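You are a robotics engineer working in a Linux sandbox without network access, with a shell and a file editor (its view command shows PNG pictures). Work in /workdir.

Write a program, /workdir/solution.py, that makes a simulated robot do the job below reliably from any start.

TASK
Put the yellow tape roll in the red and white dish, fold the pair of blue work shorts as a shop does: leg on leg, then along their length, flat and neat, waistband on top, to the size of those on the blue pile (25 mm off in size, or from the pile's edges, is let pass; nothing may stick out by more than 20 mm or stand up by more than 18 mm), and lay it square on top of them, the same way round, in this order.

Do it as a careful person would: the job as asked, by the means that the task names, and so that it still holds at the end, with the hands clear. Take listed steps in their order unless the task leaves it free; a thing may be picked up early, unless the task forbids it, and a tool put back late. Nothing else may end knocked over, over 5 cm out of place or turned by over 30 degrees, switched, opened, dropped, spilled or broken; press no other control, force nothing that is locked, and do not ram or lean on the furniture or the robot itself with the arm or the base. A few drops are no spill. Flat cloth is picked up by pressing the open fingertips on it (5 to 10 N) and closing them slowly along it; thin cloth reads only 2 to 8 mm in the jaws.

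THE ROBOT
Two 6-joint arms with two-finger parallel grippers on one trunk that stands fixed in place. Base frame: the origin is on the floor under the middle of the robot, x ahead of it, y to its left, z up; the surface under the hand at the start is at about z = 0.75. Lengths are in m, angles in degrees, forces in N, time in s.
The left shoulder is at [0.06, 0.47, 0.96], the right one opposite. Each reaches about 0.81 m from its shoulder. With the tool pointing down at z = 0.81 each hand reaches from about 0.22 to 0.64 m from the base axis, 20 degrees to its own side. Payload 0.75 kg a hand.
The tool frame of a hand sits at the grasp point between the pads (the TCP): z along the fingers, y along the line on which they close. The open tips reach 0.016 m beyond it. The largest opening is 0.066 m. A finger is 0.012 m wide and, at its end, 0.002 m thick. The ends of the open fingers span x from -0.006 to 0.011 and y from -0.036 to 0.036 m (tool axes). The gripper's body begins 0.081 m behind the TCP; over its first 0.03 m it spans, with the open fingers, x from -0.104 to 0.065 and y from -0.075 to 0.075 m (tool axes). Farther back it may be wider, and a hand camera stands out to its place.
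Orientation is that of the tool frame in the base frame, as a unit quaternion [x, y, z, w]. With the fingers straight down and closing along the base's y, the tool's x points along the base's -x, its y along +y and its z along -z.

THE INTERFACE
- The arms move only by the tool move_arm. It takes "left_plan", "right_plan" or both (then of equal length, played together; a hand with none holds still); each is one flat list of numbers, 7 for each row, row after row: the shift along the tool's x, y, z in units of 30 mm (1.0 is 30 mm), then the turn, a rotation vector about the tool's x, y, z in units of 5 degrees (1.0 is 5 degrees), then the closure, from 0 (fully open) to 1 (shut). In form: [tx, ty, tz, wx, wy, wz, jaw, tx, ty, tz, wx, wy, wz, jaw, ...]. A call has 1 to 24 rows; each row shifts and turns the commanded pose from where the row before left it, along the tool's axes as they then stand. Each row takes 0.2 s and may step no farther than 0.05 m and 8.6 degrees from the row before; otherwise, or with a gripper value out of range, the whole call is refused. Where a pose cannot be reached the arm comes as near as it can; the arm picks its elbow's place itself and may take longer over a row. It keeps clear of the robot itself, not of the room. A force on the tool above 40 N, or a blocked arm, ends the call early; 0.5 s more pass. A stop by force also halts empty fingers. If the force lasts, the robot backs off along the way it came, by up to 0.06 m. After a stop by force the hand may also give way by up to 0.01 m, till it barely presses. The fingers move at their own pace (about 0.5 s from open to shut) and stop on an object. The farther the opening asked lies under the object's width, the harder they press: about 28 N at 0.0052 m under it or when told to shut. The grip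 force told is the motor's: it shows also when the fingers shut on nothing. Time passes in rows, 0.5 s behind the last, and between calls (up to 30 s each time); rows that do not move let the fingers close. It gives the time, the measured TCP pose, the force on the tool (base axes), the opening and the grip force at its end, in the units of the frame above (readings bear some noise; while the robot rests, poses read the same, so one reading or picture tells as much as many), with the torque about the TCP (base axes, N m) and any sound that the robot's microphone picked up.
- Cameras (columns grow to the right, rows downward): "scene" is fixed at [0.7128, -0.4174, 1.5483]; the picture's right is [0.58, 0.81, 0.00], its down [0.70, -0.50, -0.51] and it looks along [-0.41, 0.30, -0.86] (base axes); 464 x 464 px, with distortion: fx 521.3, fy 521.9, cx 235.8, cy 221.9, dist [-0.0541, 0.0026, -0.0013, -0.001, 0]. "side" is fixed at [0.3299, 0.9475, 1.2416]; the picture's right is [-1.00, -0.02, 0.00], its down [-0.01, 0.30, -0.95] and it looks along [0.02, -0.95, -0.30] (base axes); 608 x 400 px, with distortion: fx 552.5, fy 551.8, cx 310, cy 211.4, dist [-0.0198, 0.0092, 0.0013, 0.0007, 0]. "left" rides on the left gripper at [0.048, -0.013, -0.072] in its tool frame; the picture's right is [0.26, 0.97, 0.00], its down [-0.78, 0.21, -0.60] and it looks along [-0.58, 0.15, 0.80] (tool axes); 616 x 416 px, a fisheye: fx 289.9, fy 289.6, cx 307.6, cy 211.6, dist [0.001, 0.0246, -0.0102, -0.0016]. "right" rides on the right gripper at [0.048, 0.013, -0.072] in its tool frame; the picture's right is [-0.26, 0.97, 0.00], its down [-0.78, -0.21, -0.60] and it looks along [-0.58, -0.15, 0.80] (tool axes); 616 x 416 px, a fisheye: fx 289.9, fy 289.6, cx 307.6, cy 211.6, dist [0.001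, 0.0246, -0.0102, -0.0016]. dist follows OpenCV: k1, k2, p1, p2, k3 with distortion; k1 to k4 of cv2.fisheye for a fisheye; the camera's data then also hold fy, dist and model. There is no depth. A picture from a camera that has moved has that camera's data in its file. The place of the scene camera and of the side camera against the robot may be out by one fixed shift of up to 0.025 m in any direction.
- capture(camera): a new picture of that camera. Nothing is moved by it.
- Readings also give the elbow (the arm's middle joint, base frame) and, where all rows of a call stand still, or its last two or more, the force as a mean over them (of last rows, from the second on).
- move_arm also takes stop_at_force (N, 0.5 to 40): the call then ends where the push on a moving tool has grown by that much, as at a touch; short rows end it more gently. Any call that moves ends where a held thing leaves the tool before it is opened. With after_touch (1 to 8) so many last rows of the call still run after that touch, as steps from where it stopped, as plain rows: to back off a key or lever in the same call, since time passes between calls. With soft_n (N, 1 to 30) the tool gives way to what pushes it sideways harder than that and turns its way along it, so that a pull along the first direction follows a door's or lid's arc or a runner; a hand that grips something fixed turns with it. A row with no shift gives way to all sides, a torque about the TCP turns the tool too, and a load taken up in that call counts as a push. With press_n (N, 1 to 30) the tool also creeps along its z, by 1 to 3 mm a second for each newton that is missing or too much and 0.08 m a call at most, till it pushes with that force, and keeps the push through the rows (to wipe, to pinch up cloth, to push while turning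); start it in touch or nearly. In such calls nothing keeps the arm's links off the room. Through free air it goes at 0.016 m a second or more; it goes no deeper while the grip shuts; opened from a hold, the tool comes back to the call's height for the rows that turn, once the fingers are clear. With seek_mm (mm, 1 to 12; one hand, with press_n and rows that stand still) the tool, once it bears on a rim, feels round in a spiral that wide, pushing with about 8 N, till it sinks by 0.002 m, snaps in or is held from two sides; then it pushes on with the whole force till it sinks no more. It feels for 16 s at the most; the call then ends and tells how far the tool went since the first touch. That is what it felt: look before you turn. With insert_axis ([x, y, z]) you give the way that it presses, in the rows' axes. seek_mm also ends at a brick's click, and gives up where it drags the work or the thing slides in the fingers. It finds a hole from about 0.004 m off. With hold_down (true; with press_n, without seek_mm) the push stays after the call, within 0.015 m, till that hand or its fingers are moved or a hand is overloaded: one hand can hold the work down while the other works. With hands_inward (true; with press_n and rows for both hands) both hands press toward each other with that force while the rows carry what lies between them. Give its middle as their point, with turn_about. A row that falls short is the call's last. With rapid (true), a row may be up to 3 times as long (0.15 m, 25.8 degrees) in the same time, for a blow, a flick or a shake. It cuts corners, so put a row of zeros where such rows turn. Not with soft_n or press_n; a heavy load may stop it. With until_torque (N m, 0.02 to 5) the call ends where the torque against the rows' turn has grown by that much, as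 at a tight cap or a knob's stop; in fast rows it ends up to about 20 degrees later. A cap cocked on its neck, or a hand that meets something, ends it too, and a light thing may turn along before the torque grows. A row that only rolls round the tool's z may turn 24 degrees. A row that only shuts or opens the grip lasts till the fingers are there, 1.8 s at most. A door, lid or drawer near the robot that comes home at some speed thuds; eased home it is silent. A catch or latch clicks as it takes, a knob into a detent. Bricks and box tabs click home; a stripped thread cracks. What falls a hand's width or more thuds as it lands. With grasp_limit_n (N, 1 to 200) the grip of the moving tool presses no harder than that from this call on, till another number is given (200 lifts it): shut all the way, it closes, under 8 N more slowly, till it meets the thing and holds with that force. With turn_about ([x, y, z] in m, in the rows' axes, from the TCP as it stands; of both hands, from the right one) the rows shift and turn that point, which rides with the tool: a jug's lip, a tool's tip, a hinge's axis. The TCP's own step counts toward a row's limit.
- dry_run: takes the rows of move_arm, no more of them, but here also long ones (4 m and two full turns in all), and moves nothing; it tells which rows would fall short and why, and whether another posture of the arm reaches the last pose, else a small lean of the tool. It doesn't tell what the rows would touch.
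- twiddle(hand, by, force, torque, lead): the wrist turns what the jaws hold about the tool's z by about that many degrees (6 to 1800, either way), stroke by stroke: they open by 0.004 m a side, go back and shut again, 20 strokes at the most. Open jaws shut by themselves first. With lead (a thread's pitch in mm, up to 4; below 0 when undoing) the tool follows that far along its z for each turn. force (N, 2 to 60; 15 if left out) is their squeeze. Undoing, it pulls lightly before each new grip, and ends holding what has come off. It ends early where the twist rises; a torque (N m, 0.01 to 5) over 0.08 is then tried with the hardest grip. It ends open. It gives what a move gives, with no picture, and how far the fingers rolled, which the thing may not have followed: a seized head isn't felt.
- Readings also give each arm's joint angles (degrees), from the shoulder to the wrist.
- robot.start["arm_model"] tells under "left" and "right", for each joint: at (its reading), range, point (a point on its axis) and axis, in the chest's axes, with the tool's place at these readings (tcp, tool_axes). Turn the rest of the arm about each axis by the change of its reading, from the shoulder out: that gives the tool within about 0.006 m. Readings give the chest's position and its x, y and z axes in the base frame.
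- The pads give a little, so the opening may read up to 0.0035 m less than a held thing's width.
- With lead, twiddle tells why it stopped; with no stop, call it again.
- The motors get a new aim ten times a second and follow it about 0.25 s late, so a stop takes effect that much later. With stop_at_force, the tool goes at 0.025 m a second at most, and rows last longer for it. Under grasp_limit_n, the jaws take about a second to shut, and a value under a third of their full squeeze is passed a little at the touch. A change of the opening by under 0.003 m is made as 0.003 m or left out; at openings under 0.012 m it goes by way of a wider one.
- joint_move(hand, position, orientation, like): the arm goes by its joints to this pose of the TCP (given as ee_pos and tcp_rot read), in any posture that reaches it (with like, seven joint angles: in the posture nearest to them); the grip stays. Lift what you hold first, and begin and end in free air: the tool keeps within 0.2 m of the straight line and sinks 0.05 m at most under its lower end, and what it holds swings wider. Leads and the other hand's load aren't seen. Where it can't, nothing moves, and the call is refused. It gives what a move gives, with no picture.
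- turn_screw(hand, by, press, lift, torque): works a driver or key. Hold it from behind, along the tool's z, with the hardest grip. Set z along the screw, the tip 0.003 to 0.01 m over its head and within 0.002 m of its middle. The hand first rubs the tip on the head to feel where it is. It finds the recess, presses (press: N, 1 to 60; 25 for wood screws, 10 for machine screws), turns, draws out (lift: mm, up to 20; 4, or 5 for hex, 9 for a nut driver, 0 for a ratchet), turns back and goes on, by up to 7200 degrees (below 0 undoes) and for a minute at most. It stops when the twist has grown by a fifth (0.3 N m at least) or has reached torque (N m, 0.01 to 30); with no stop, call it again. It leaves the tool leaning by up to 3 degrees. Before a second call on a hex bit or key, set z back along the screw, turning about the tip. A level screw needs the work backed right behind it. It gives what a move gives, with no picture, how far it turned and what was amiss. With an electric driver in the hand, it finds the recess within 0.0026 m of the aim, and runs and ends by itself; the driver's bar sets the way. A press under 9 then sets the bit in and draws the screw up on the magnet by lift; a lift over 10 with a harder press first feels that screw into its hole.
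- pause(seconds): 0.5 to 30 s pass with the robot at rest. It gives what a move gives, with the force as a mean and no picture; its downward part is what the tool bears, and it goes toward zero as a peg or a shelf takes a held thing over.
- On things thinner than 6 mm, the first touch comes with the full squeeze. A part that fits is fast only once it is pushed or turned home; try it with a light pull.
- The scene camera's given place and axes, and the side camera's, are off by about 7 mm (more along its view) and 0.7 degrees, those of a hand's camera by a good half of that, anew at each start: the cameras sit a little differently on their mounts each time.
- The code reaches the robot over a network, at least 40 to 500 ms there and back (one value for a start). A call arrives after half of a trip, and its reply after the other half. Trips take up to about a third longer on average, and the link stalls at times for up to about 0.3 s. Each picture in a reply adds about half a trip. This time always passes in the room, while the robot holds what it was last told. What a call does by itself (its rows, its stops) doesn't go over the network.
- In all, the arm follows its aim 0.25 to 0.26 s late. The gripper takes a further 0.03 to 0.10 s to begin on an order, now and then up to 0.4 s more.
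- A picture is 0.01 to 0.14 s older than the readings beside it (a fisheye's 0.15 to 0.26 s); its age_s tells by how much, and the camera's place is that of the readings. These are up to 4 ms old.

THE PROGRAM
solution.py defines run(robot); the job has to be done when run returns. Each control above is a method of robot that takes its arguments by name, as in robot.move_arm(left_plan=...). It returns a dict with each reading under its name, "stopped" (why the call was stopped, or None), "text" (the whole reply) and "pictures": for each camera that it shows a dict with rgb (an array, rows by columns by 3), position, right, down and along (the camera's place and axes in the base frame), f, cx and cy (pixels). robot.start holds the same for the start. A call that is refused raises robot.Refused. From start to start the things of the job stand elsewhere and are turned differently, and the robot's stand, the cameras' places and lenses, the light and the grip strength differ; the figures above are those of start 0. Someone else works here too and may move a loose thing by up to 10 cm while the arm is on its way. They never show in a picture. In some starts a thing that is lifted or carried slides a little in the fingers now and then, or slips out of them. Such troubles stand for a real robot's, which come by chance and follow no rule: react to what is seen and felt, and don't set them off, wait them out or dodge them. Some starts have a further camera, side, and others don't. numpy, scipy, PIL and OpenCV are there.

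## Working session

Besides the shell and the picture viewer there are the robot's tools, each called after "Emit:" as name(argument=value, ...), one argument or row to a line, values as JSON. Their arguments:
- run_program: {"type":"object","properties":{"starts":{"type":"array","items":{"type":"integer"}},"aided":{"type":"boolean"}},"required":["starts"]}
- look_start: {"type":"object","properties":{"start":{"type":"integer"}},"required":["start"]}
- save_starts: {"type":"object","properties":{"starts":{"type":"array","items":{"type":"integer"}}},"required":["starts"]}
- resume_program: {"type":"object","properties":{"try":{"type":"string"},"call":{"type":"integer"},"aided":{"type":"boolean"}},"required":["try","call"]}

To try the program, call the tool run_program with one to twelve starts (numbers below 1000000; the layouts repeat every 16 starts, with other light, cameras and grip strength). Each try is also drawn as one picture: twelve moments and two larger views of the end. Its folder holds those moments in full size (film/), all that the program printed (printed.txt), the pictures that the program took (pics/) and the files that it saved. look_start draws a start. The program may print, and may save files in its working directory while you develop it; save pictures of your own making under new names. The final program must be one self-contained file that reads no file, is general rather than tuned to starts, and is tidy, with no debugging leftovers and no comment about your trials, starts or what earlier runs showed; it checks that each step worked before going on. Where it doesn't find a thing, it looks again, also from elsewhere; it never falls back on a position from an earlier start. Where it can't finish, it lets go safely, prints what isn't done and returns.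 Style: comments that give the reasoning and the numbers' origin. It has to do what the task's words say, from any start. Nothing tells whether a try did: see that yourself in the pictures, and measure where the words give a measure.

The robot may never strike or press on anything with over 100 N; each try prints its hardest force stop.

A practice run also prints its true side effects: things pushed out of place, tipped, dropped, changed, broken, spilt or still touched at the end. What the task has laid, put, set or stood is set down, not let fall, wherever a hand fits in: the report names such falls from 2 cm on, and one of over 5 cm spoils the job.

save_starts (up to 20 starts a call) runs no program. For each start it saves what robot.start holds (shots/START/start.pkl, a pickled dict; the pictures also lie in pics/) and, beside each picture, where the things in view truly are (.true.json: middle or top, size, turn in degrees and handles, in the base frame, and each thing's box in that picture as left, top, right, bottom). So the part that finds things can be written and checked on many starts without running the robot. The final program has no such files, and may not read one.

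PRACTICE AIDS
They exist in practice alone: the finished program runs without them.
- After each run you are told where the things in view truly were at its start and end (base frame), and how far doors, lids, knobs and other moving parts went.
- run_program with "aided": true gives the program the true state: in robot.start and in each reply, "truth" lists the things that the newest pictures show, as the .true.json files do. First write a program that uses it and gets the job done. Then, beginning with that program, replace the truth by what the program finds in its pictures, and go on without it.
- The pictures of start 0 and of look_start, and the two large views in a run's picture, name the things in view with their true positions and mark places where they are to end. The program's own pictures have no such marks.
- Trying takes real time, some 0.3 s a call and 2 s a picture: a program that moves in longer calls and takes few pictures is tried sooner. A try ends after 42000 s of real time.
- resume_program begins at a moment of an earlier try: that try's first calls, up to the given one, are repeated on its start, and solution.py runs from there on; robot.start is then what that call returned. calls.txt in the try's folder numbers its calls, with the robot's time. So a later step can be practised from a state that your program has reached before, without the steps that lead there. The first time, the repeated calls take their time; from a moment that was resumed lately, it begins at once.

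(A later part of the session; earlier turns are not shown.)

```bash
cd /workdir; wc -l src/*.py dev/*.py; cat src/a_base.py
```

```text
   172 src/a_base.py
   277 src/b_vision.py
   190 src/c_arms.py
   123 src/d_tape.py
   223 src/e_fold.py
    82 src/f_pile.py
    35 dev/cam.py
    26 dev/e1.py
    13 dev/e2.py
    62 dev/e3.py
     7 dev/e4.py
    10 dev/e5.py
    20 dev/e6.py
    10 dev/e7.py
    17 dev/e8.py
    56 dev/f1.py
    86 dev/f2.py
   114 dev/f3.py
   167 dev/f4.py
    40 dev/g1.py
    29 dev/g2.py
    69 dev/hook.py
   115 dev/lib0.py
    79 dev/mock.py
    15 dev/off.py
    65 dev/vis.py
  2102 total
"""Put the tape roll in the dish, fold the shorts and lay them on the pile.

Lengths are in m and angles in degrees; headings count from the base's x toward its y.
"""
import cv2
import numpy as np
from scipy.optimize import least_squares
from scipy.spatial.transform import Rotation

HANDS = ('left', 'right')
SHOULDER = {'left': np.array([0.06, 0.47, 0.96]), 'right': np.array([0.06, -0.47, 0.96])}
TABLE = 0.75
OPEN = 0.066         # largest opening
TIP = 0.016          # the fingertips reach this far beyond the TCP
WRIST = 0.2          # from the wrist's axis to the TCP
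REACH = 0.582        # shoulder to wrist; the links add up to 0.606, the rest keeps the elbow bent
UP = np.array([0.0, 0.0, 1.0])


class Failed(Exception):
    """A step did not work, even when it was tried again."""


# ---------------------------------------------------------------- geometry

def unit(heading):
    return np.array([np.cos(np.radians(heading)), np.sin(np.radians(heading))])


def heading_of(vector):
    return np.degrees(np.arctan2(vector[1], vector[0]))


def wrap(angle):
    return (angle + 180) % 360 - 180


def turned(points, angle):
    c, s = unit(angle)
    return np.asarray(points, float) @ np.array([[c, s], [-s, c]])


def xyz(xy, z=0.0):
    return np.array([xy[0], xy[1], z])


def rotation(vector):
    return Rotation.from_rotvec(vector).as_matrix()


def leaning(lean, toward):
    """The rotation that swings downward fingers by `lean` toward a heading."""
    return rotation(xyz(unit(toward - 90)) * np.radians(lean))


def tool(yaw, lean=0.0, toward=None):
    """Fingers down, the camera looking toward `yaw` and the jaws closing across that heading."""
    down = rotation(UP * np.radians(yaw)) @ np.diag([-1.0, 1.0, -1.0])
    return leaning(lean, yaw if toward is None else toward) @ down


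def in_reach(hand, position, axes):
    return np.linalg.norm(position - WRIST * axes[:, 2] - SHOULDER[hand]) <= REACH


def reaching(hand, position, axes, toward=None):
    """The pose with the fingers leaning, away from the shoulder if not told, just as far as the reach needs."""
    position = np.array(position, float)
    toward = heading_of(position - SHOULDER[hand]) if toward is None else toward
    for lean in range(65):
        leant = leaning(lean, toward) @ axes
        if in_reach(hand, position, leant):
            break
    return position, leant


def tips_at(point, axes, side=0.0):
    """The pose that puts the fingertips on a point; their middle lies 3 mm along the tool's x."""
    return point - axes @ [0.003, side, TIP], axes


def raised(pose, height):
    return pose[0] + height * UP, pose[1]


def trailing(axis, step, length):
    """The heading of a cloth's axis after its front was drawn by a step: it swings into line like a trailer."""
    way = heading_of(step)
    lag = np.tan(np.radians(wrap(way - axis)) / 2) * np.exp(-np.linalg.norm(step) / length)
    return way - 2 * np.degrees(np.arctan(lag))


class Frame:
    """A place and a heading on the table."""

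    def __init__(self, origin, angle):
        self.origin = np.array(origin[:2], float)
        self.angle = float(angle)

    def to_base(self, points):
        return self.origin + turned(points, self.angle)

    def to_own(self, points):
        return turned(np.asarray(points, float) - self.origin, -self.angle)

    def at(self, u, v, z):
        return xyz(self.to_base([u, v]), z)


class Shape:
    """An outline, counter-clockwise in its own frame, and the heights of its bottom and top."""

    def __init__(self, corners, bottom, top):
        self.corners = np.array(corners, float)
        self.heights = (bottom, top)
        sides = np.diff(self.corners, axis=0)
        self.lengths = np.linalg.norm(sides, axis=1)
        self.along = sides / self.lengths[:, None]
        self.normals = turned(self.along, -90)

    def nearest(self, points, normals):
        """For each edge point: the nearest side that faces its way, and the distance to it."""
        offsets = points[:, None] - self.corners[:-1]
        run = np.clip((offsets * self.along).sum(2), 0, self.lengths)
        distance = np.linalg.norm(offsets - run[..., None] * self.along, axis=2)
        distance[normals @ self.normals.T < 0.6] = 1.0
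        return distance.argmin(1), distance.min(1)

    def coverage(self, points, within=0.012):
        """The length of outline that has edge points near it."""
        marks = np.concatenate([start + np.arange(0.005, length, 0.01)[:, None] * along
                                for start, length, along in zip(self.corners, self.lengths, self.along)])
        if not len(points):
            return 0.0
        return 0.01 * np.sum(np.linalg.norm(marks[:, None] - points, axis=2).min(1) < within)


# ---------------------------------------------------------------- the things' shapes
# The outlines were traced in the hand cameras' pictures. In the shorts' frame u runs from the
# middle of the hem to the waistband and v to the left of that.

LENGTH = 0.48
HEM = 0.317          # half width at the hem
WAIST = 0.194        # half width at the waistband
CROSS = 0.202        # the cross fold's u: it leaves the waist half as long as the pile, 0.278
SIDE = np.array([(0, HEM), (0.168, 0.299), (0.188, 0.283), (0.215, 0.283), (0.28, 0.268),
                 (0.34, 0.247), (0.40, 0.217), (0.44, 0.195), (LENGTH, WAIST)])
INSEAM = np.array([(0.188, 0), (0.181, 0.010), (0.165, 0.018), (0, 0.036)])
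RIGHT_HALF = np.vstack([INSEAM, SIDE, [(LENGTH, 0)]]) * [1, -1]
SHORTS = Shape(np.vstack([RIGHT_HALF, RIGHT_HALF[-2::-1] * [1, -1]]), 0.752, 0.754)
LOWER_HALF = Shape(np.vstack([[(0, -0.1)], SIDE * [1, -1], [(LENGTH, -0.08)]]), 0.752, 0.754)
STRIP = Shape(np.vstack([RIGHT_HALF, RIGHT_HALF[:1]]), 0.752, 0.758)
# The two corners that are picked up, each with its origin in the corner.
HEM_CORNER = Shape([(0.07, -0.0075), (0, 0), (0, -0.05)], 0.752, 0.754)
WAIST_CORNER = Shape([(0, -0.08), (0, 0), (-0.04, 0.001), (-0.08, 0.023), (-0.14, 0.053)], 0.752, 0.758)
# Folded, the origin is where the two folds meet; u runs to the waistband, the notch is at -v.
FOLDED = np.array([(0, 0), (0, -0.285), (0.034, -0.299), (0.202, -0.317), (0.202, -0.215),
                   (0.238, -0.195), (0.278, -0.194), (0.278, 0), (0, 0)])
PILE_TOP = 0.782
PILE = Shape([(0.006, -0.004), (-0.006, -0.274), (0.005, -0.286), (0.04, -0.297), (0.175, -0.306),
              (0.197, -0.286), (0.197, -0.212), (0.22, -0.201), (0.267, -0.196), (0.272, -0.003),
              (0.006, -0.004)], 0.754, 0.778)
# The sides that stay on the table while the folded pair is drawn by its corner.
TRAILING_SIDES = Shape(np.vstack([[(0, -0.2)], FOLDED[1:-2], [(0.278, -0.05)]]), 0.753, 0.762)

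TAPE_RADII = (0.017, 0.031)
TAPE_HEIGHT = 0.019
DISH_RADIUS = 0.06
DISH_RIM = 0.785
DISH_FLOOR = 0.758
```

```bash
cd /workdir; cat src/c_arms.py
```

```text
# ---------------------------------------------------------------- the arms

STICKING = np.radians(0.9)   # friction keeps the shoulder this far behind its aim
STICKING_TORQUE = 2.4        # N m, which is what that much lag presses with


def turn_between(start, end):
    """The rotation vector, in the first tool's axes, that leads to the second."""
    return Rotation.from_matrix(start.T @ end).as_rotvec()


def upper_arm_angle(hand, position, axes):
    wrist = position - WRIST * axes[:, 2] - SHOULDER[hand]
    distance = np.linalg.norm(wrist)
    return np.degrees(np.arcsin(wrist[2] / distance) + np.arccos(min(distance / 0.606, 1)))


def shoulder_lag(hand, position):
    """How far the TCP would rise if the shoulder rose by its lag."""
    offset = position - SHOULDER[hand]
    return STICKING * np.cross(xyz(unit(heading_of(offset) - 90)), offset)


class Arms:
    """Takes the hands to poses (position, axes) and takes pictures.

    A hand truly stands turned by several degrees from its reading, enough to lift one open finger
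    8 mm off the table. Fits to the shorts measure that twist; all poses given here allow for it.
    """

    def __init__(self, robot):
        self.robot = robot
        self.reading = robot.start
        self.aim = {hand: self.told(hand) for hand in HANDS}
        self.lead = dict.fromkeys(HANDS, 0.0)   # how many shoulder lags the command lies above the aim
        self.opening = dict.fromkeys(HANDS, OPEN)
        self.twists = {hand: [(SHOULDER[hand], np.zeros(3), np.radians([4.0, 4.0, 4.0]))] for hand in HANDS}
        self.mounts = {hand: [] for hand in HANDS}
        self.scene_error = (np.zeros(6), np.r_[np.radians([0.8] * 3), [0.015] * 3])
        for hand in HANDS:
            if hand in robot.start['pictures']:
                self.hand_view(hand, robot.start['pictures'][hand])

    def told(self, hand):
        return (np.array(self.reading[hand + '_ee_pos']),
                Rotation.from_quat(self.reading[hand + '_tcp_rot']).as_matrix())

    def twist(self, hand, position):
        """The twist expected at a place and its doubt; it drifts by some 4 degrees a metre."""
        weights = np.array([1 / (doubt ** 2 + np.radians(4 * np.linalg.norm(position - place)) ** 2)
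                            for place, _, doubt in self.twists[hand]])
        twist = (weights * [twist for _, twist, _ in self.twists[hand]]).sum(0) / weights.sum(0)
        return twist, np.hypot(weights.max(0) ** -0.5, np.radians(0.5))

    def pose(self, hand):
        position, axes = self.told(hand)
        return position, rotation(self.twist(hand, position)[0]) @ axes

    def place(self, hand):
        return self.told(hand)[0]

    def width(self, hand):
        return self.reading[hand + '_gripper_width']

    def hand_view(self, hand, picture):
        pose, mounts = self.told(hand), self.mounts[hand]
        twist, doubt = self.twist(hand, pose[0])
        view = View(hand, picture, np.r_[twist, 0, 0, 0], np.r_[doubt, [0.003] * 3], pose, self.width(hand))
        if self.width(hand) > 0.06 and len(mounts) < 3:
            mount = mount_error(view, pose, self.width(hand))
            mounts.extend([] if mount is None else [mount])
        if mounts:
            view.told += pose[1] @ np.median(mounts, 0)
        return view

    def look(self, camera):
        picture = self.robot.capture(camera=camera)['pictures'][camera]
        return self.hand_view(camera, picture) if camera in HANDS else View(camera, picture, *self.scene_error)

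    def learn(self, view):
        """Keep what a fit has shown about a camera."""
        if view.camera in HANDS:
            self.twists[view.camera].append((view.pivot, view.error[:3], view.doubt[:3]))
        else:
            self.scene_error = (view.error, np.hypot(view.doubt, np.r_[np.radians([0.1] * 3), [0.001] * 3]))

    def correct_aim(self, hand, share, turn_share=0.0):
        """Count the next rows from a share of the way to where the hand is, to make up for what it lacks."""
        (position, axes), (told, told_axes) = self.aim[hand], self.told(hand)
        self.aim[hand] = (position + share * (told - position),
                          axes @ rotation(turn_share * turn_between(axes, told_axes)))

    def send(self, rows, **options):
        for first in range(0, len(next(iter(rows.values()))), 24):
            plans = {hand + '_plan': np.ravel(own[first:first + 24]).tolist() for hand, own in rows.items()}
            self.reading = self.robot.move_arm(**plans, **options)
            for hand in rows:
                if self.reading['stopped']:   # the robot counts on from where it stopped
                    self.aim[hand], self.lead[hand] = self.told(hand), 0.0
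                elif 'press_n' in options:    # its command has crept on under the surface
                    self.correct_aim(hand, UP)
                    lever = np.linalg.norm((self.place(hand) - SHOULDER[hand])[:2])
                    self.lead[hand] = -1 - options['press_n'] * lever / STICKING_TORQUE
            if self.reading['stopped']:
                return False
        return True

    def step_to(self, hand, position, axes, pressing):
        """Move the aim to a pose; give the shift, the turn and the axes that the command starts from."""
        axes = rotation(-self.twist(hand, position)[0]) @ axes
        start, start_axes = self.aim[hand]
        shift = position - start
        if pressing:
            shift[2] = 0
        else:
            rise = upper_arm_angle(hand, position, axes) - upper_arm_angle(hand, start, start_axes)
            lead = np.clip(np.clip(self.lead[hand], -1, 1) + rise / 0.4, -1, 1)
            shift += lead * shoulder_lag(hand, position) - self.lead[hand] * shoulder_lag(hand, start)
            self.lead[hand] = lead
        self.aim[hand] = (position, axes)
        return shift, turn_between(start_axes, axes), start_axes

    def move(self, ways, speed=0.24, openings=None, touching=False, **options):
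        """Take hands through their lists of poses, in step. False if the robot ended it early."""
        self.opening.update(openings or {})
        pressing = 'press_n' in options
        rows = {hand: [] for hand in ways}
        for index in range(max(map(len, ways.values()))):
            steps = {hand: self.step_to(hand, *way[min(index, len(way) - 1)], pressing) for hand, way in ways.items()}
            # A row takes 0.2 s and may turn by 8.6 degrees; its units are 30 mm and 5 degrees.
            count = int(np.ceil(max(max(np.linalg.norm(shift) / (0.2 * speed), np.degrees(np.linalg.norm(turn)) / 8.4, 1)
                                    for shift, turn, _ in steps.values())))
            for hand, (shift, turn, axes) in steps.items():
                for row in range(count):
                    own_shift = shift / count @ axes @ rotation(turn * row / count)
                    rows[hand].append([*own_shift / 0.03, *np.degrees(turn) / count / 5, 1 - self.opening[hand] / OPEN])
        if not self.send(rows, **options):
            return False
        if not (touching or pressing):
            for hand in ways:
                self.correct_aim(hand, 0.6, 0.15)
        return True

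    def settle(self, poses, within=0.004):
        """Make up for what the hands still lack of these poses."""
        for _ in range(2):
            off = [hand for hand in poses if np.linalg.norm(self.place(hand) - poses[hand][0]) > within]
            if not off:
                return
            for hand in off:
                self.correct_aim(hand, 1.0)
            self.move({hand: [poses[hand]] for hand in off})

    def grip(self, openings, rows=1, **options):
        """Change the openings in so many even steps, with the hands at rest."""
        plans = {hand: [[0] * 6 + [1 - step / OPEN] for step in np.linspace(self.opening[hand], opening, rows + 1)[1:]]
                 for hand, opening in openings.items()}
        self.opening.update(openings)
        return self.send(plans, **options)

    def shut(self, hands, rows=1, **options):
        """Shut the fingers; a call can end before they are there, so go on till they squeeze."""
        for _ in range(4):
            self.grip(dict.fromkeys(hands, 0.0), rows, **options)
            if all(self.reading[hand + '_grip_force'] > 15 and self.width(hand) < 0.02 for hand in hands):
                return
            self.opening.update({hand: min(self.width(hand), OPEN) for hand in hands})
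            rows = 1

    def touch(self, poses, force, **options):
        """Come straight down on these poses and creep on till the fingertips bear with that force."""
        self.settle({hand: raised(pose, 0.016) for hand, pose in poses.items()}, 0.005)
        self.move({hand: [pose] for hand, pose in poses.items()}, speed=0.12, touching=True)
        for _ in range(5):
            before = {hand: self.place(hand)[2] for hand in poses}
            self.grip({hand: self.opening[hand] for hand in poses}, 4, press_n=force, **options)
            # A joint that sticks in mid-air stands still too, so the height has to be right as well.
            if all(before[hand] - 0.004 < self.place(hand)[2] < poses[hand][0][2] + 0.009 for hand in poses):
                return

    def approach(self, poses, opening):
        self.move({hand: [raised(pose, 0.06), raised(pose, 0.016)] for hand, pose in poses.items()},
                  openings=dict.fromkeys(poses, opening))

    def pinch(self, poses, opening, force, rows):
        """Gather flat cloth into a ridge under each of these poses."""
        self.approach(poses, opening)
        self.touch(poses, force)
        self.shut(poses, rows, press_n=force)
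```

```bash
cd /workdir; cat src/e_fold.py src/f_pile.py
```

```text
# ---------------------------------------------------------------- leg on leg
# The left leg goes onto the right one, which gives the pile's way round. Cloth stays flat where it
# is pulled and rucks where it is pushed, so the shorts are first drawn round by their left side
# till both hands can reach the right side, where that has to be laid.

CLOTH = TABLE + 0.002
HEM_OPENING = 0.046
HEM_FINGER = np.array([0.016, -0.008])   # the outer finger's place in the hem's corner
HEM_CLOSING = -65                        # and the heading from it to the inner finger
SCOOP_LEAN, SCOOP_TOWARD = 42, -57
NECK_GOAL = np.array([0.41, 0.32])
SWEEP_RISE = 0.008
FACING = {'left': -90, 'right': 90}      # jaws along the seam, turned so that no wrist meets its stop


def holds_cloth(arms, hands, least=0.0008):
    return all(arms.width(hand) > least for hand in hands)


def find_corner(arms, hand, shape, guess, viewpoint):
    """Measure a corner from close by with the hand that is to take it."""
    for height in (0.0, 0.05, 0.1):
        position, axes = viewpoint(guess)
        arms.move({hand: [reaching(hand, position + height * UP, axes)]}, openings={hand: OPEN})
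        views = [arms.look(hand)]
        corner, seen = fit_shape(views, shape, search_shape(views, shape, guess, 0.04, 20), first=0.015)
        if seen > 0.6 * shape.lengths.sum():
            return corner
    raise Failed('a corner of the shorts is not to be seen')


def draw_hem_in(arms, shorts):
    """Slide the left hem toward the middle, into the right hand's reach; say where its corner may be."""
    way = [tips_at(shorts.at(u, v, CLOTH), tool(shorts.angle + yaw))
           for u, v, yaw in ((0.049, 0.242, -90), (0.056, 0.137, -80), (0.081, 0.037, -68))]
    arms.approach({'left': way[0]}, 0.053)
    arms.touch({'left': way[0]}, 4)
    arms.move({'left': way[1:]}, speed=0.12, press_n=4)
    arms.move({'left': [raised(way[-1], 0.1)]})
    return Frame(shorts.to_base((-0.003, 0.095)), shorts.angle + 25)


def scoop_pose(corner, inside):
    """The hand leaning sideways, its lower fingertip on the table `inside` of the waist's side."""
    toward = corner.angle + SCOOP_TOWARD
    return tips_at(corner.at(-0.026, -inside, TABLE), tool(toward + 90, SCOOP_LEAN, toward), OPEN / 2 + 0.001)


def take_waist(arms, corner):
    """Slide one finger under the waist's corner; a pinch would leave a lasting crease in the band.

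    Gives the place of the grip in the shorts' frame.
    """
    for attempt in range(3):
        corner = find_corner(arms, 'left', WAIST_CORNER, corner, lambda at: raised(scoop_pose(at, -0.03), 0.09))
        start, end = scoop_pose(corner, -0.018), scoop_pose(corner, 0.028)
        push = dict(insert_axis=(-UP @ start[1]).tolist())
        arms.move({'left': [raised(start, 0.016)]})
        arms.touch({'left': start}, 3 + attempt, **push)
        # Friction on the table holds the soft arm back by some 15 mm.
        arms.move({'left': [scoop_pose(corner, 0.028 + 0.015)]}, speed=0.05, press_n=3 + attempt, **push)
        inside = 0.028 + (corner.to_own(end[0][:2]) - corner.to_own(arms.place('left')[:2]))[1]
        arms.move({'left': [(arms.place('left'), end[1])]}, openings={'left': 0.0}, touching=True)
        arms.shut(['left'])
        if holds_cloth(arms, ['left']):
            return np.array([LENGTH - 0.026, WAIST - inside + 0.004])
        arms.move({'left': [raised(start, 0.03)]}, openings={'left': OPEN})
    raise Failed('the waist would not be picked up')


def hem_pose(corner):
    point = corner.at(*HEM_FINGER + HEM_OPENING / 2 * unit(HEM_CLOSING), CLOTH)
    yaw = corner.angle + HEM_CLOSING + 90
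    # It leans only about the line on which the jaws close, so that both fingers bear alike.
    return tips_at(point, reaching('right', point + TIP * UP, tool(yaw), yaw)[1])


def take_hem(arms, corner):
    """Pinch the hem's corner; give the place of the grip in the shorts' frame."""
    for attempt in range(3):
        corner = find_corner(arms, 'right', HEM_CORNER, corner, lambda at: raised(hem_pose(at), 0.1))
        arms.pinch({'right': hem_pose(corner)}, HEM_OPENING, 7 + attempt, 2)
        if holds_cloth(arms, ['right']):
            # The leg hangs from where the inner finger came down.
            return (0, HEM) + HEM_FINGER + HEM_OPENING * unit(HEM_CLOSING)
        arms.grip({'right': HEM_OPENING})
    raise Failed('the hem would not be picked up')


def flap_point(shorts, grip, angle, tautness=1.0, base=0.77):
    """Where a grip on the left half is when that stands at an angle from the table."""
    across, height = tautness * grip[1] * unit(angle)
    return shorts.at(grip[0], across, base + height)


def draw_round(arms, shorts, grips):
    """Lift the left half and draw the waist to the left; the right half swings after it. Give its frame."""
    neck = shorts.to_base((LENGTH, 0))
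    hem_yaw = heading_of(-arms.pose('right')[1][:, 0])
    ways = {'left': [raised(arms.pose('left'), 0.03)],
            'right': [reaching('right', xyz(arms.place('right'), 0.86), tool(hem_yaw))]}
    for share in (0.1, 0.25, 0.5, 0.75, 1.0):
        step = share * (NECK_GOAL - neck)
        # The right half trails from the neck along a line 29 degrees off the middle seam.
        angle = trailing(shorts.angle + 29, step, 0.42) - 29
        moved = Frame(neck + step - LENGTH * unit(angle), angle)
        toward = angle + SCOOP_TOWARD - 18 * share
        ways['left'].append((flap_point(moved, grips['left'], 32), tool(toward + 90, SCOOP_LEAN - 22 * share, toward)))
        ways['right'].append(reaching('right', flap_point(moved, grips['right'], 60 + 25 * share, 0.95),
                                      tool(hem_yaw + 15 * share)))
    arms.move(ways, speed=0.16)
    if not holds_cloth(arms, HANDS):
        raise Failed('the shorts slipped out of the fingers')
    found, seen = fit_shape([arms.look('scene')], LOWER_HALF, moved, slack=(0.03, 5))
    return found if seen > 0.25 else moved


def lay_flap(arms, shorts, grips):
    """Take the left half over the middle seam, a little slack, and lay it on the right one."""
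    ways = {hand: [] for hand in HANDS}
    for angle, tautness, base in ((95, 0.9, 0.77), (130, 0.88, 0.77), (160, 0.93, 0.77), (180, 1.0, 0.79)):
        left, right = (flap_point(shorts, grips[hand], angle, tautness, base) for hand in HANDS)
        # The waist's edge has to end up pointing outward, so that hand leans back as far as it can.
        leans = [tool(shorts.angle, lean, shorts.angle + 90) for lean in range(min(25, angle - 90), -1, -1)]
        upright = reaching('left', left, tool(shorts.angle))[1]
        ways['left'].append((left, next((axes for axes in leans if in_reach('left', left, axes)), upright)))
        ways['right'].append(reaching('right', right, tool(shorts.angle - (90 + HEM_CLOSING) * (angle / 90 - 1))))
    arms.move(ways, speed=0.16)
    arms.settle({hand: ways[hand][-1] for hand in HANDS}, 0.007)
    arms.grip({'left': 0.026, 'right': HEM_OPENING})
    clear = left + xyz(0.045 * unit(shorts.angle - 90), 0.004)
    arms.move({'left': [reaching('left', clear + height * UP, tool(shorts.angle)) for height in (0, 0.07)],
               'right': [raised(ways['right'][-1], height) for height in (0.03, 0.07)]}, speed=0.15)


def stroke_outward(arms, shorts, stations):
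    """Brush outward just over the cloth; that unrolls an edge which stayed turned up, and drags nothing."""
    def pose(hand, inside, height):
        u = stations[hand]
        return reaching(hand, shorts.at(u, inside - np.interp(u, *SIDE.T), height), tool(shorts.angle + FACING[hand]))

    starts = {hand: pose(hand, 0.15, CLOTH + TIP + 0.003) for hand in stations}
    arms.approach(starts, 0.04)
    arms.touch(starts, 2)
    heights = {hand: arms.place(hand)[2] + SWEEP_RISE for hand in stations}
    for inside in (0.15, 0.115, 0.075, 0.035, -0.005):
        arms.move({hand: [pose(hand, inside, heights[hand])] for hand in stations}, speed=0.12)
    arms.move({hand: [pose(hand, 0.015, heights[hand] + 0.06)] for hand in stations})


def find_strip(arms, guess):
    for height in (1.05, 1.12):
        arms.move({hand: [reaching(hand, guess.at(u, v, height), tool(guess.angle + FACING[hand]))]
                   for hand, u, v in (('left', 0.36, -0.03), ('right', 0.04, -0.26))}, openings=dict.fromkeys(HANDS, OPEN))
        views = [arms.look(camera) for camera in HANDS + ('scene',)]
        strip, seen = fit_shape(views, STRIP, search_shape(views, STRIP, guess, 0.06, 10))
        if seen > 0.7:
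            return strip
    raise Failed('the legs do not lie on each other')


def fold_leg_on_leg(arms, shorts):
    hem_corner = draw_hem_in(arms, shorts)
    # The slide draws the waist's corner some 20 mm toward the hem.
    grips = {'left': take_waist(arms, Frame(shorts.to_base((LENGTH - 0.02, WAIST)), shorts.angle + 5)),
             'right': take_hem(arms, hem_corner)}
    shorts = draw_round(arms, shorts, grips)
    lay_flap(arms, shorts, grips)
    stroke_outward(arms, shorts, {'left': 0.31, 'right': 0.05})
    pile = find_pile(arms)
    stroke_outward(arms, shorts, {'right': 0.17})
    return find_strip(arms, shorts), pile


# ---------------------------------------------------------------- along their length
# Both hands pinch the line of the fold and lift it till both ends hang. Laid down backward, the
# legs go under and the waistband lies on top.

FOLD_GRIPS = {'left': -0.04, 'right': -0.25}   # v of each grip
FOUR_SHEETS = 0.0055                           # doubled in the jaws they read 6 mm or more, two of them under 5
LAID = Frame((0.42, 0.27), -45)                # as near to the pile as the right hand can lay it
LAY_DOWN = ((0.27, 1.04), (0.22, 0.99), (0.15, 0.94), (0.025, 0.815), (0.0, 0.795))   # u and z of the grips


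def fold_axes(hand, angle):
    """The jaws across the fold. The hands face each other and lean apart, which leaves 40 mm between them."""
    return tool(angle + FACING[hand], 12)


def fold_poses(frame, u, height):
    return {hand: reaching(hand, frame.at(u, v, height), fold_axes(hand, frame.angle)) for hand, v in FOLD_GRIPS.items()}


def pinch_fold(arms, strip):
    poses = {hand: tips_at(strip.at(CROSS, v, CLOTH + 0.003), fold_axes(hand, strip.angle))
             for hand, v in FOLD_GRIPS.items()}
    for force in (8, 10, 12):
        arms.pinch(poses, OPEN, force, 3)
        poses = {hand: pose for hand, pose in poses.items() if not holds_cloth(arms, [hand], FOUR_SHEETS)}
        if not poses:
            return
        if force < 12:
            arms.grip(dict.fromkeys(poses, OPEN))
    if not holds_cloth(arms, HANDS):
        raise Failed('the shorts would not be pinched for the second fold')


def fold_along_length(arms, strip):
    """Ends with the left hand still holding the corner where the two folds meet."""
    pinch_fold(arms, strip)
    top = LAY_DOWN[0][1]
    lifted, hung = strip.to_base((CROSS + 0.09, 0)), LAID.to_base((LAY_DOWN[0][0], 0))
    stages = [fold_poses(strip, CROSS + 0.04, 0.92)]
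    stages += [fold_poses(Frame(lifted + share * (hung - lifted), strip.angle + share * (LAID.angle - strip.angle)), 0, top)
               for share in np.linspace(0, 1, 5)]
    arms.move({hand: [stage[hand] for stage in stages] for hand in HANDS}, speed=0.18)
    stages = [fold_poses(LAID, u, height) for u, height in LAY_DOWN[1:]]
    arms.move({hand: [stage[hand] for stage in stages] for hand in HANDS}, speed=0.16)
    if not holds_cloth(arms, HANDS):
        raise Failed('the shorts slipped out of the fingers')
    arms.grip({'right': 0.033})
    arms.move({'right': [fold_poses(LAID, u, height)['right'] for u, height in ((-0.01, 0.835), (0.03, 0.93))]})

# ---------------------------------------------------------------- onto the pile
# Only the left hand gets to the pile. Hanging from one hand the shorts would fall into pleats, so
# they are drawn there by their lifted corner and steered like a trailer, while the right hand watches.

TOW_POINT = np.array([0.028, FOLD_GRIPS['left']])   # the pinch holds the first 28 mm upright
TOW_AXIS = 134       # from the middle of the cloth's friction to that point
TOW_LENGTH = 0.234   # from that point to where a sideways pull turns the cloth about
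TOW_HEIGHT = 0.83
WATCHING = (np.array([0.37, -0.06, 1.08]), tool(88, 15))


def tow_plan(grip, angle, pile):
    """Places of the grip, and the shorts' headings there, on a way that ends square on the pile.

    The point that they turn about runs along their axis, so its way is a curve between two headings.
    Of many such curves the best ends square and never has the hand pull much across the axis.
    """
    share = np.linspace(0, 1, 41)[:, None]
    middle = FOLDED[:-1].mean(0)
    start = grip - TOW_LENGTH * unit(angle + TOW_AXIS)
    best_cost, best = np.inf, None
    for askew in np.arange(-20, 20.1, 1):
        final = pile.angle + askew + TOW_AXIS
        end = pile.to_base(middle + turned(TOW_POINT - middle, askew)) - TOW_LENGTH * unit(final)
        for out, home in np.linalg.norm(end - start) * np.mgrid[0.2:0.6:0.1, 0.2:0.6:0.1].reshape(2, -1).T:
            legs = [out * unit(angle + TOW_AXIS), None, home * unit(final)]
            legs[1] = end - start - legs[0] - legs[2]
            # A cubic Bezier curve and its direction.
            rear = start + (1 - (1 - share) ** 3) * legs[0] + (3 - 2 * share) * share ** 2 * legs[1] + share ** 3 * legs[2]
            axes = heading_of(((1 - share) ** 2 * legs[0] + 2 * share * (1 - share) * legs[1] + share ** 2 * legs[2]).T)
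            places = rear + TOW_LENGTH * unit(axes).T
            across = np.abs(wrap(heading_of(np.diff(places, axis=0).T) - axes[1:])).max()
            cost = (askew / 2) ** 2 + (across / 58) ** 12
            if cost < best_cost:
                best_cost, best = cost, (places, wrap(axes - TOW_AXIS))
    return best


def tow_pose(place, angle, height):
    return reaching('left', xyz(place, height), tool(angle - 90))


def watch_tow(arms, angle):
    """The shorts' heading as the right camera shows it, or the reckoned one if too little is seen."""
    guess = Frame(arms.place('left')[:2] - turned(TOW_POINT, angle), angle)
    found, seen = fit_shape([arms.look('right')], TRAILING_SIDES, guess, slack=(0.012, 12), first=0.04)
    return found.angle if seen > 0.2 else angle


def draw_onto_pile(arms, pile):
    arms.move({'left': [tow_pose(arms.place('left'), LAID.angle, TOW_HEIGHT)], 'right': [WATCHING]},
              openings={'right': OPEN})
    view = arms.look('right')
    if fit_shape([view], PILE, pile, slack=(0.003, 0.5))[1] > 0.3:
        arms.learn(view)
    angle, remaining = LAID.angle, np.inf
    while remaining > 0:
        angle = watch_tow(arms, angle)
        places, angles = tow_plan(arms.place('left')[:2], angle, pile)
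        run = np.r_[0, np.cumsum(np.linalg.norm(np.diff(places, axis=0), axis=1))]
        # Nearer than 0.12 m to the end, the shorts' edges can't be told from the pile's.
        stretch = run[-1] if run[-1] < 0.2 else min(0.16, run[-1] - 0.12)
        marks = np.linspace(0, stretch, int(stretch / 0.024) + 2)[1:]
        places, angles = np.c_[[np.interp(marks, run, values) for values in places.T]].T, np.interp(marks, run, angles)
        arms.move({'left': [tow_pose(*step, TOW_HEIGHT) for step in zip(places, angles)]}, speed=0.15)
        if not holds_cloth(arms, ['left']):
            raise Failed('the shorts slipped out of the fingers')
        angle, remaining = angles[-1], run[-1] - stretch
    down = tow_pose(places[-1], angle, PILE_TOP + 0.04)
    arms.move({'left': [down]}, speed=0.1)
    arms.settle({'left': down})
    arms.grip({'left': 0.033})
    arms.move({'left': [tow_pose(places[-1] + back * unit(angle), angle, height)
                        for back, height in ((-0.01, PILE_TOP + 0.085), (0.03, PILE_TOP + 0.18))]})


def pat(arms, pile, u, v, force):
    pose = tips_at(pile.at(u, v, PILE_TOP + 0.012), tool(pile.angle))
    arms.approach({'left': pose}, OPEN)
    arms.touch({'left': pose}, force)
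    arms.move({'left': [raised(pose, 0.06)]})
```

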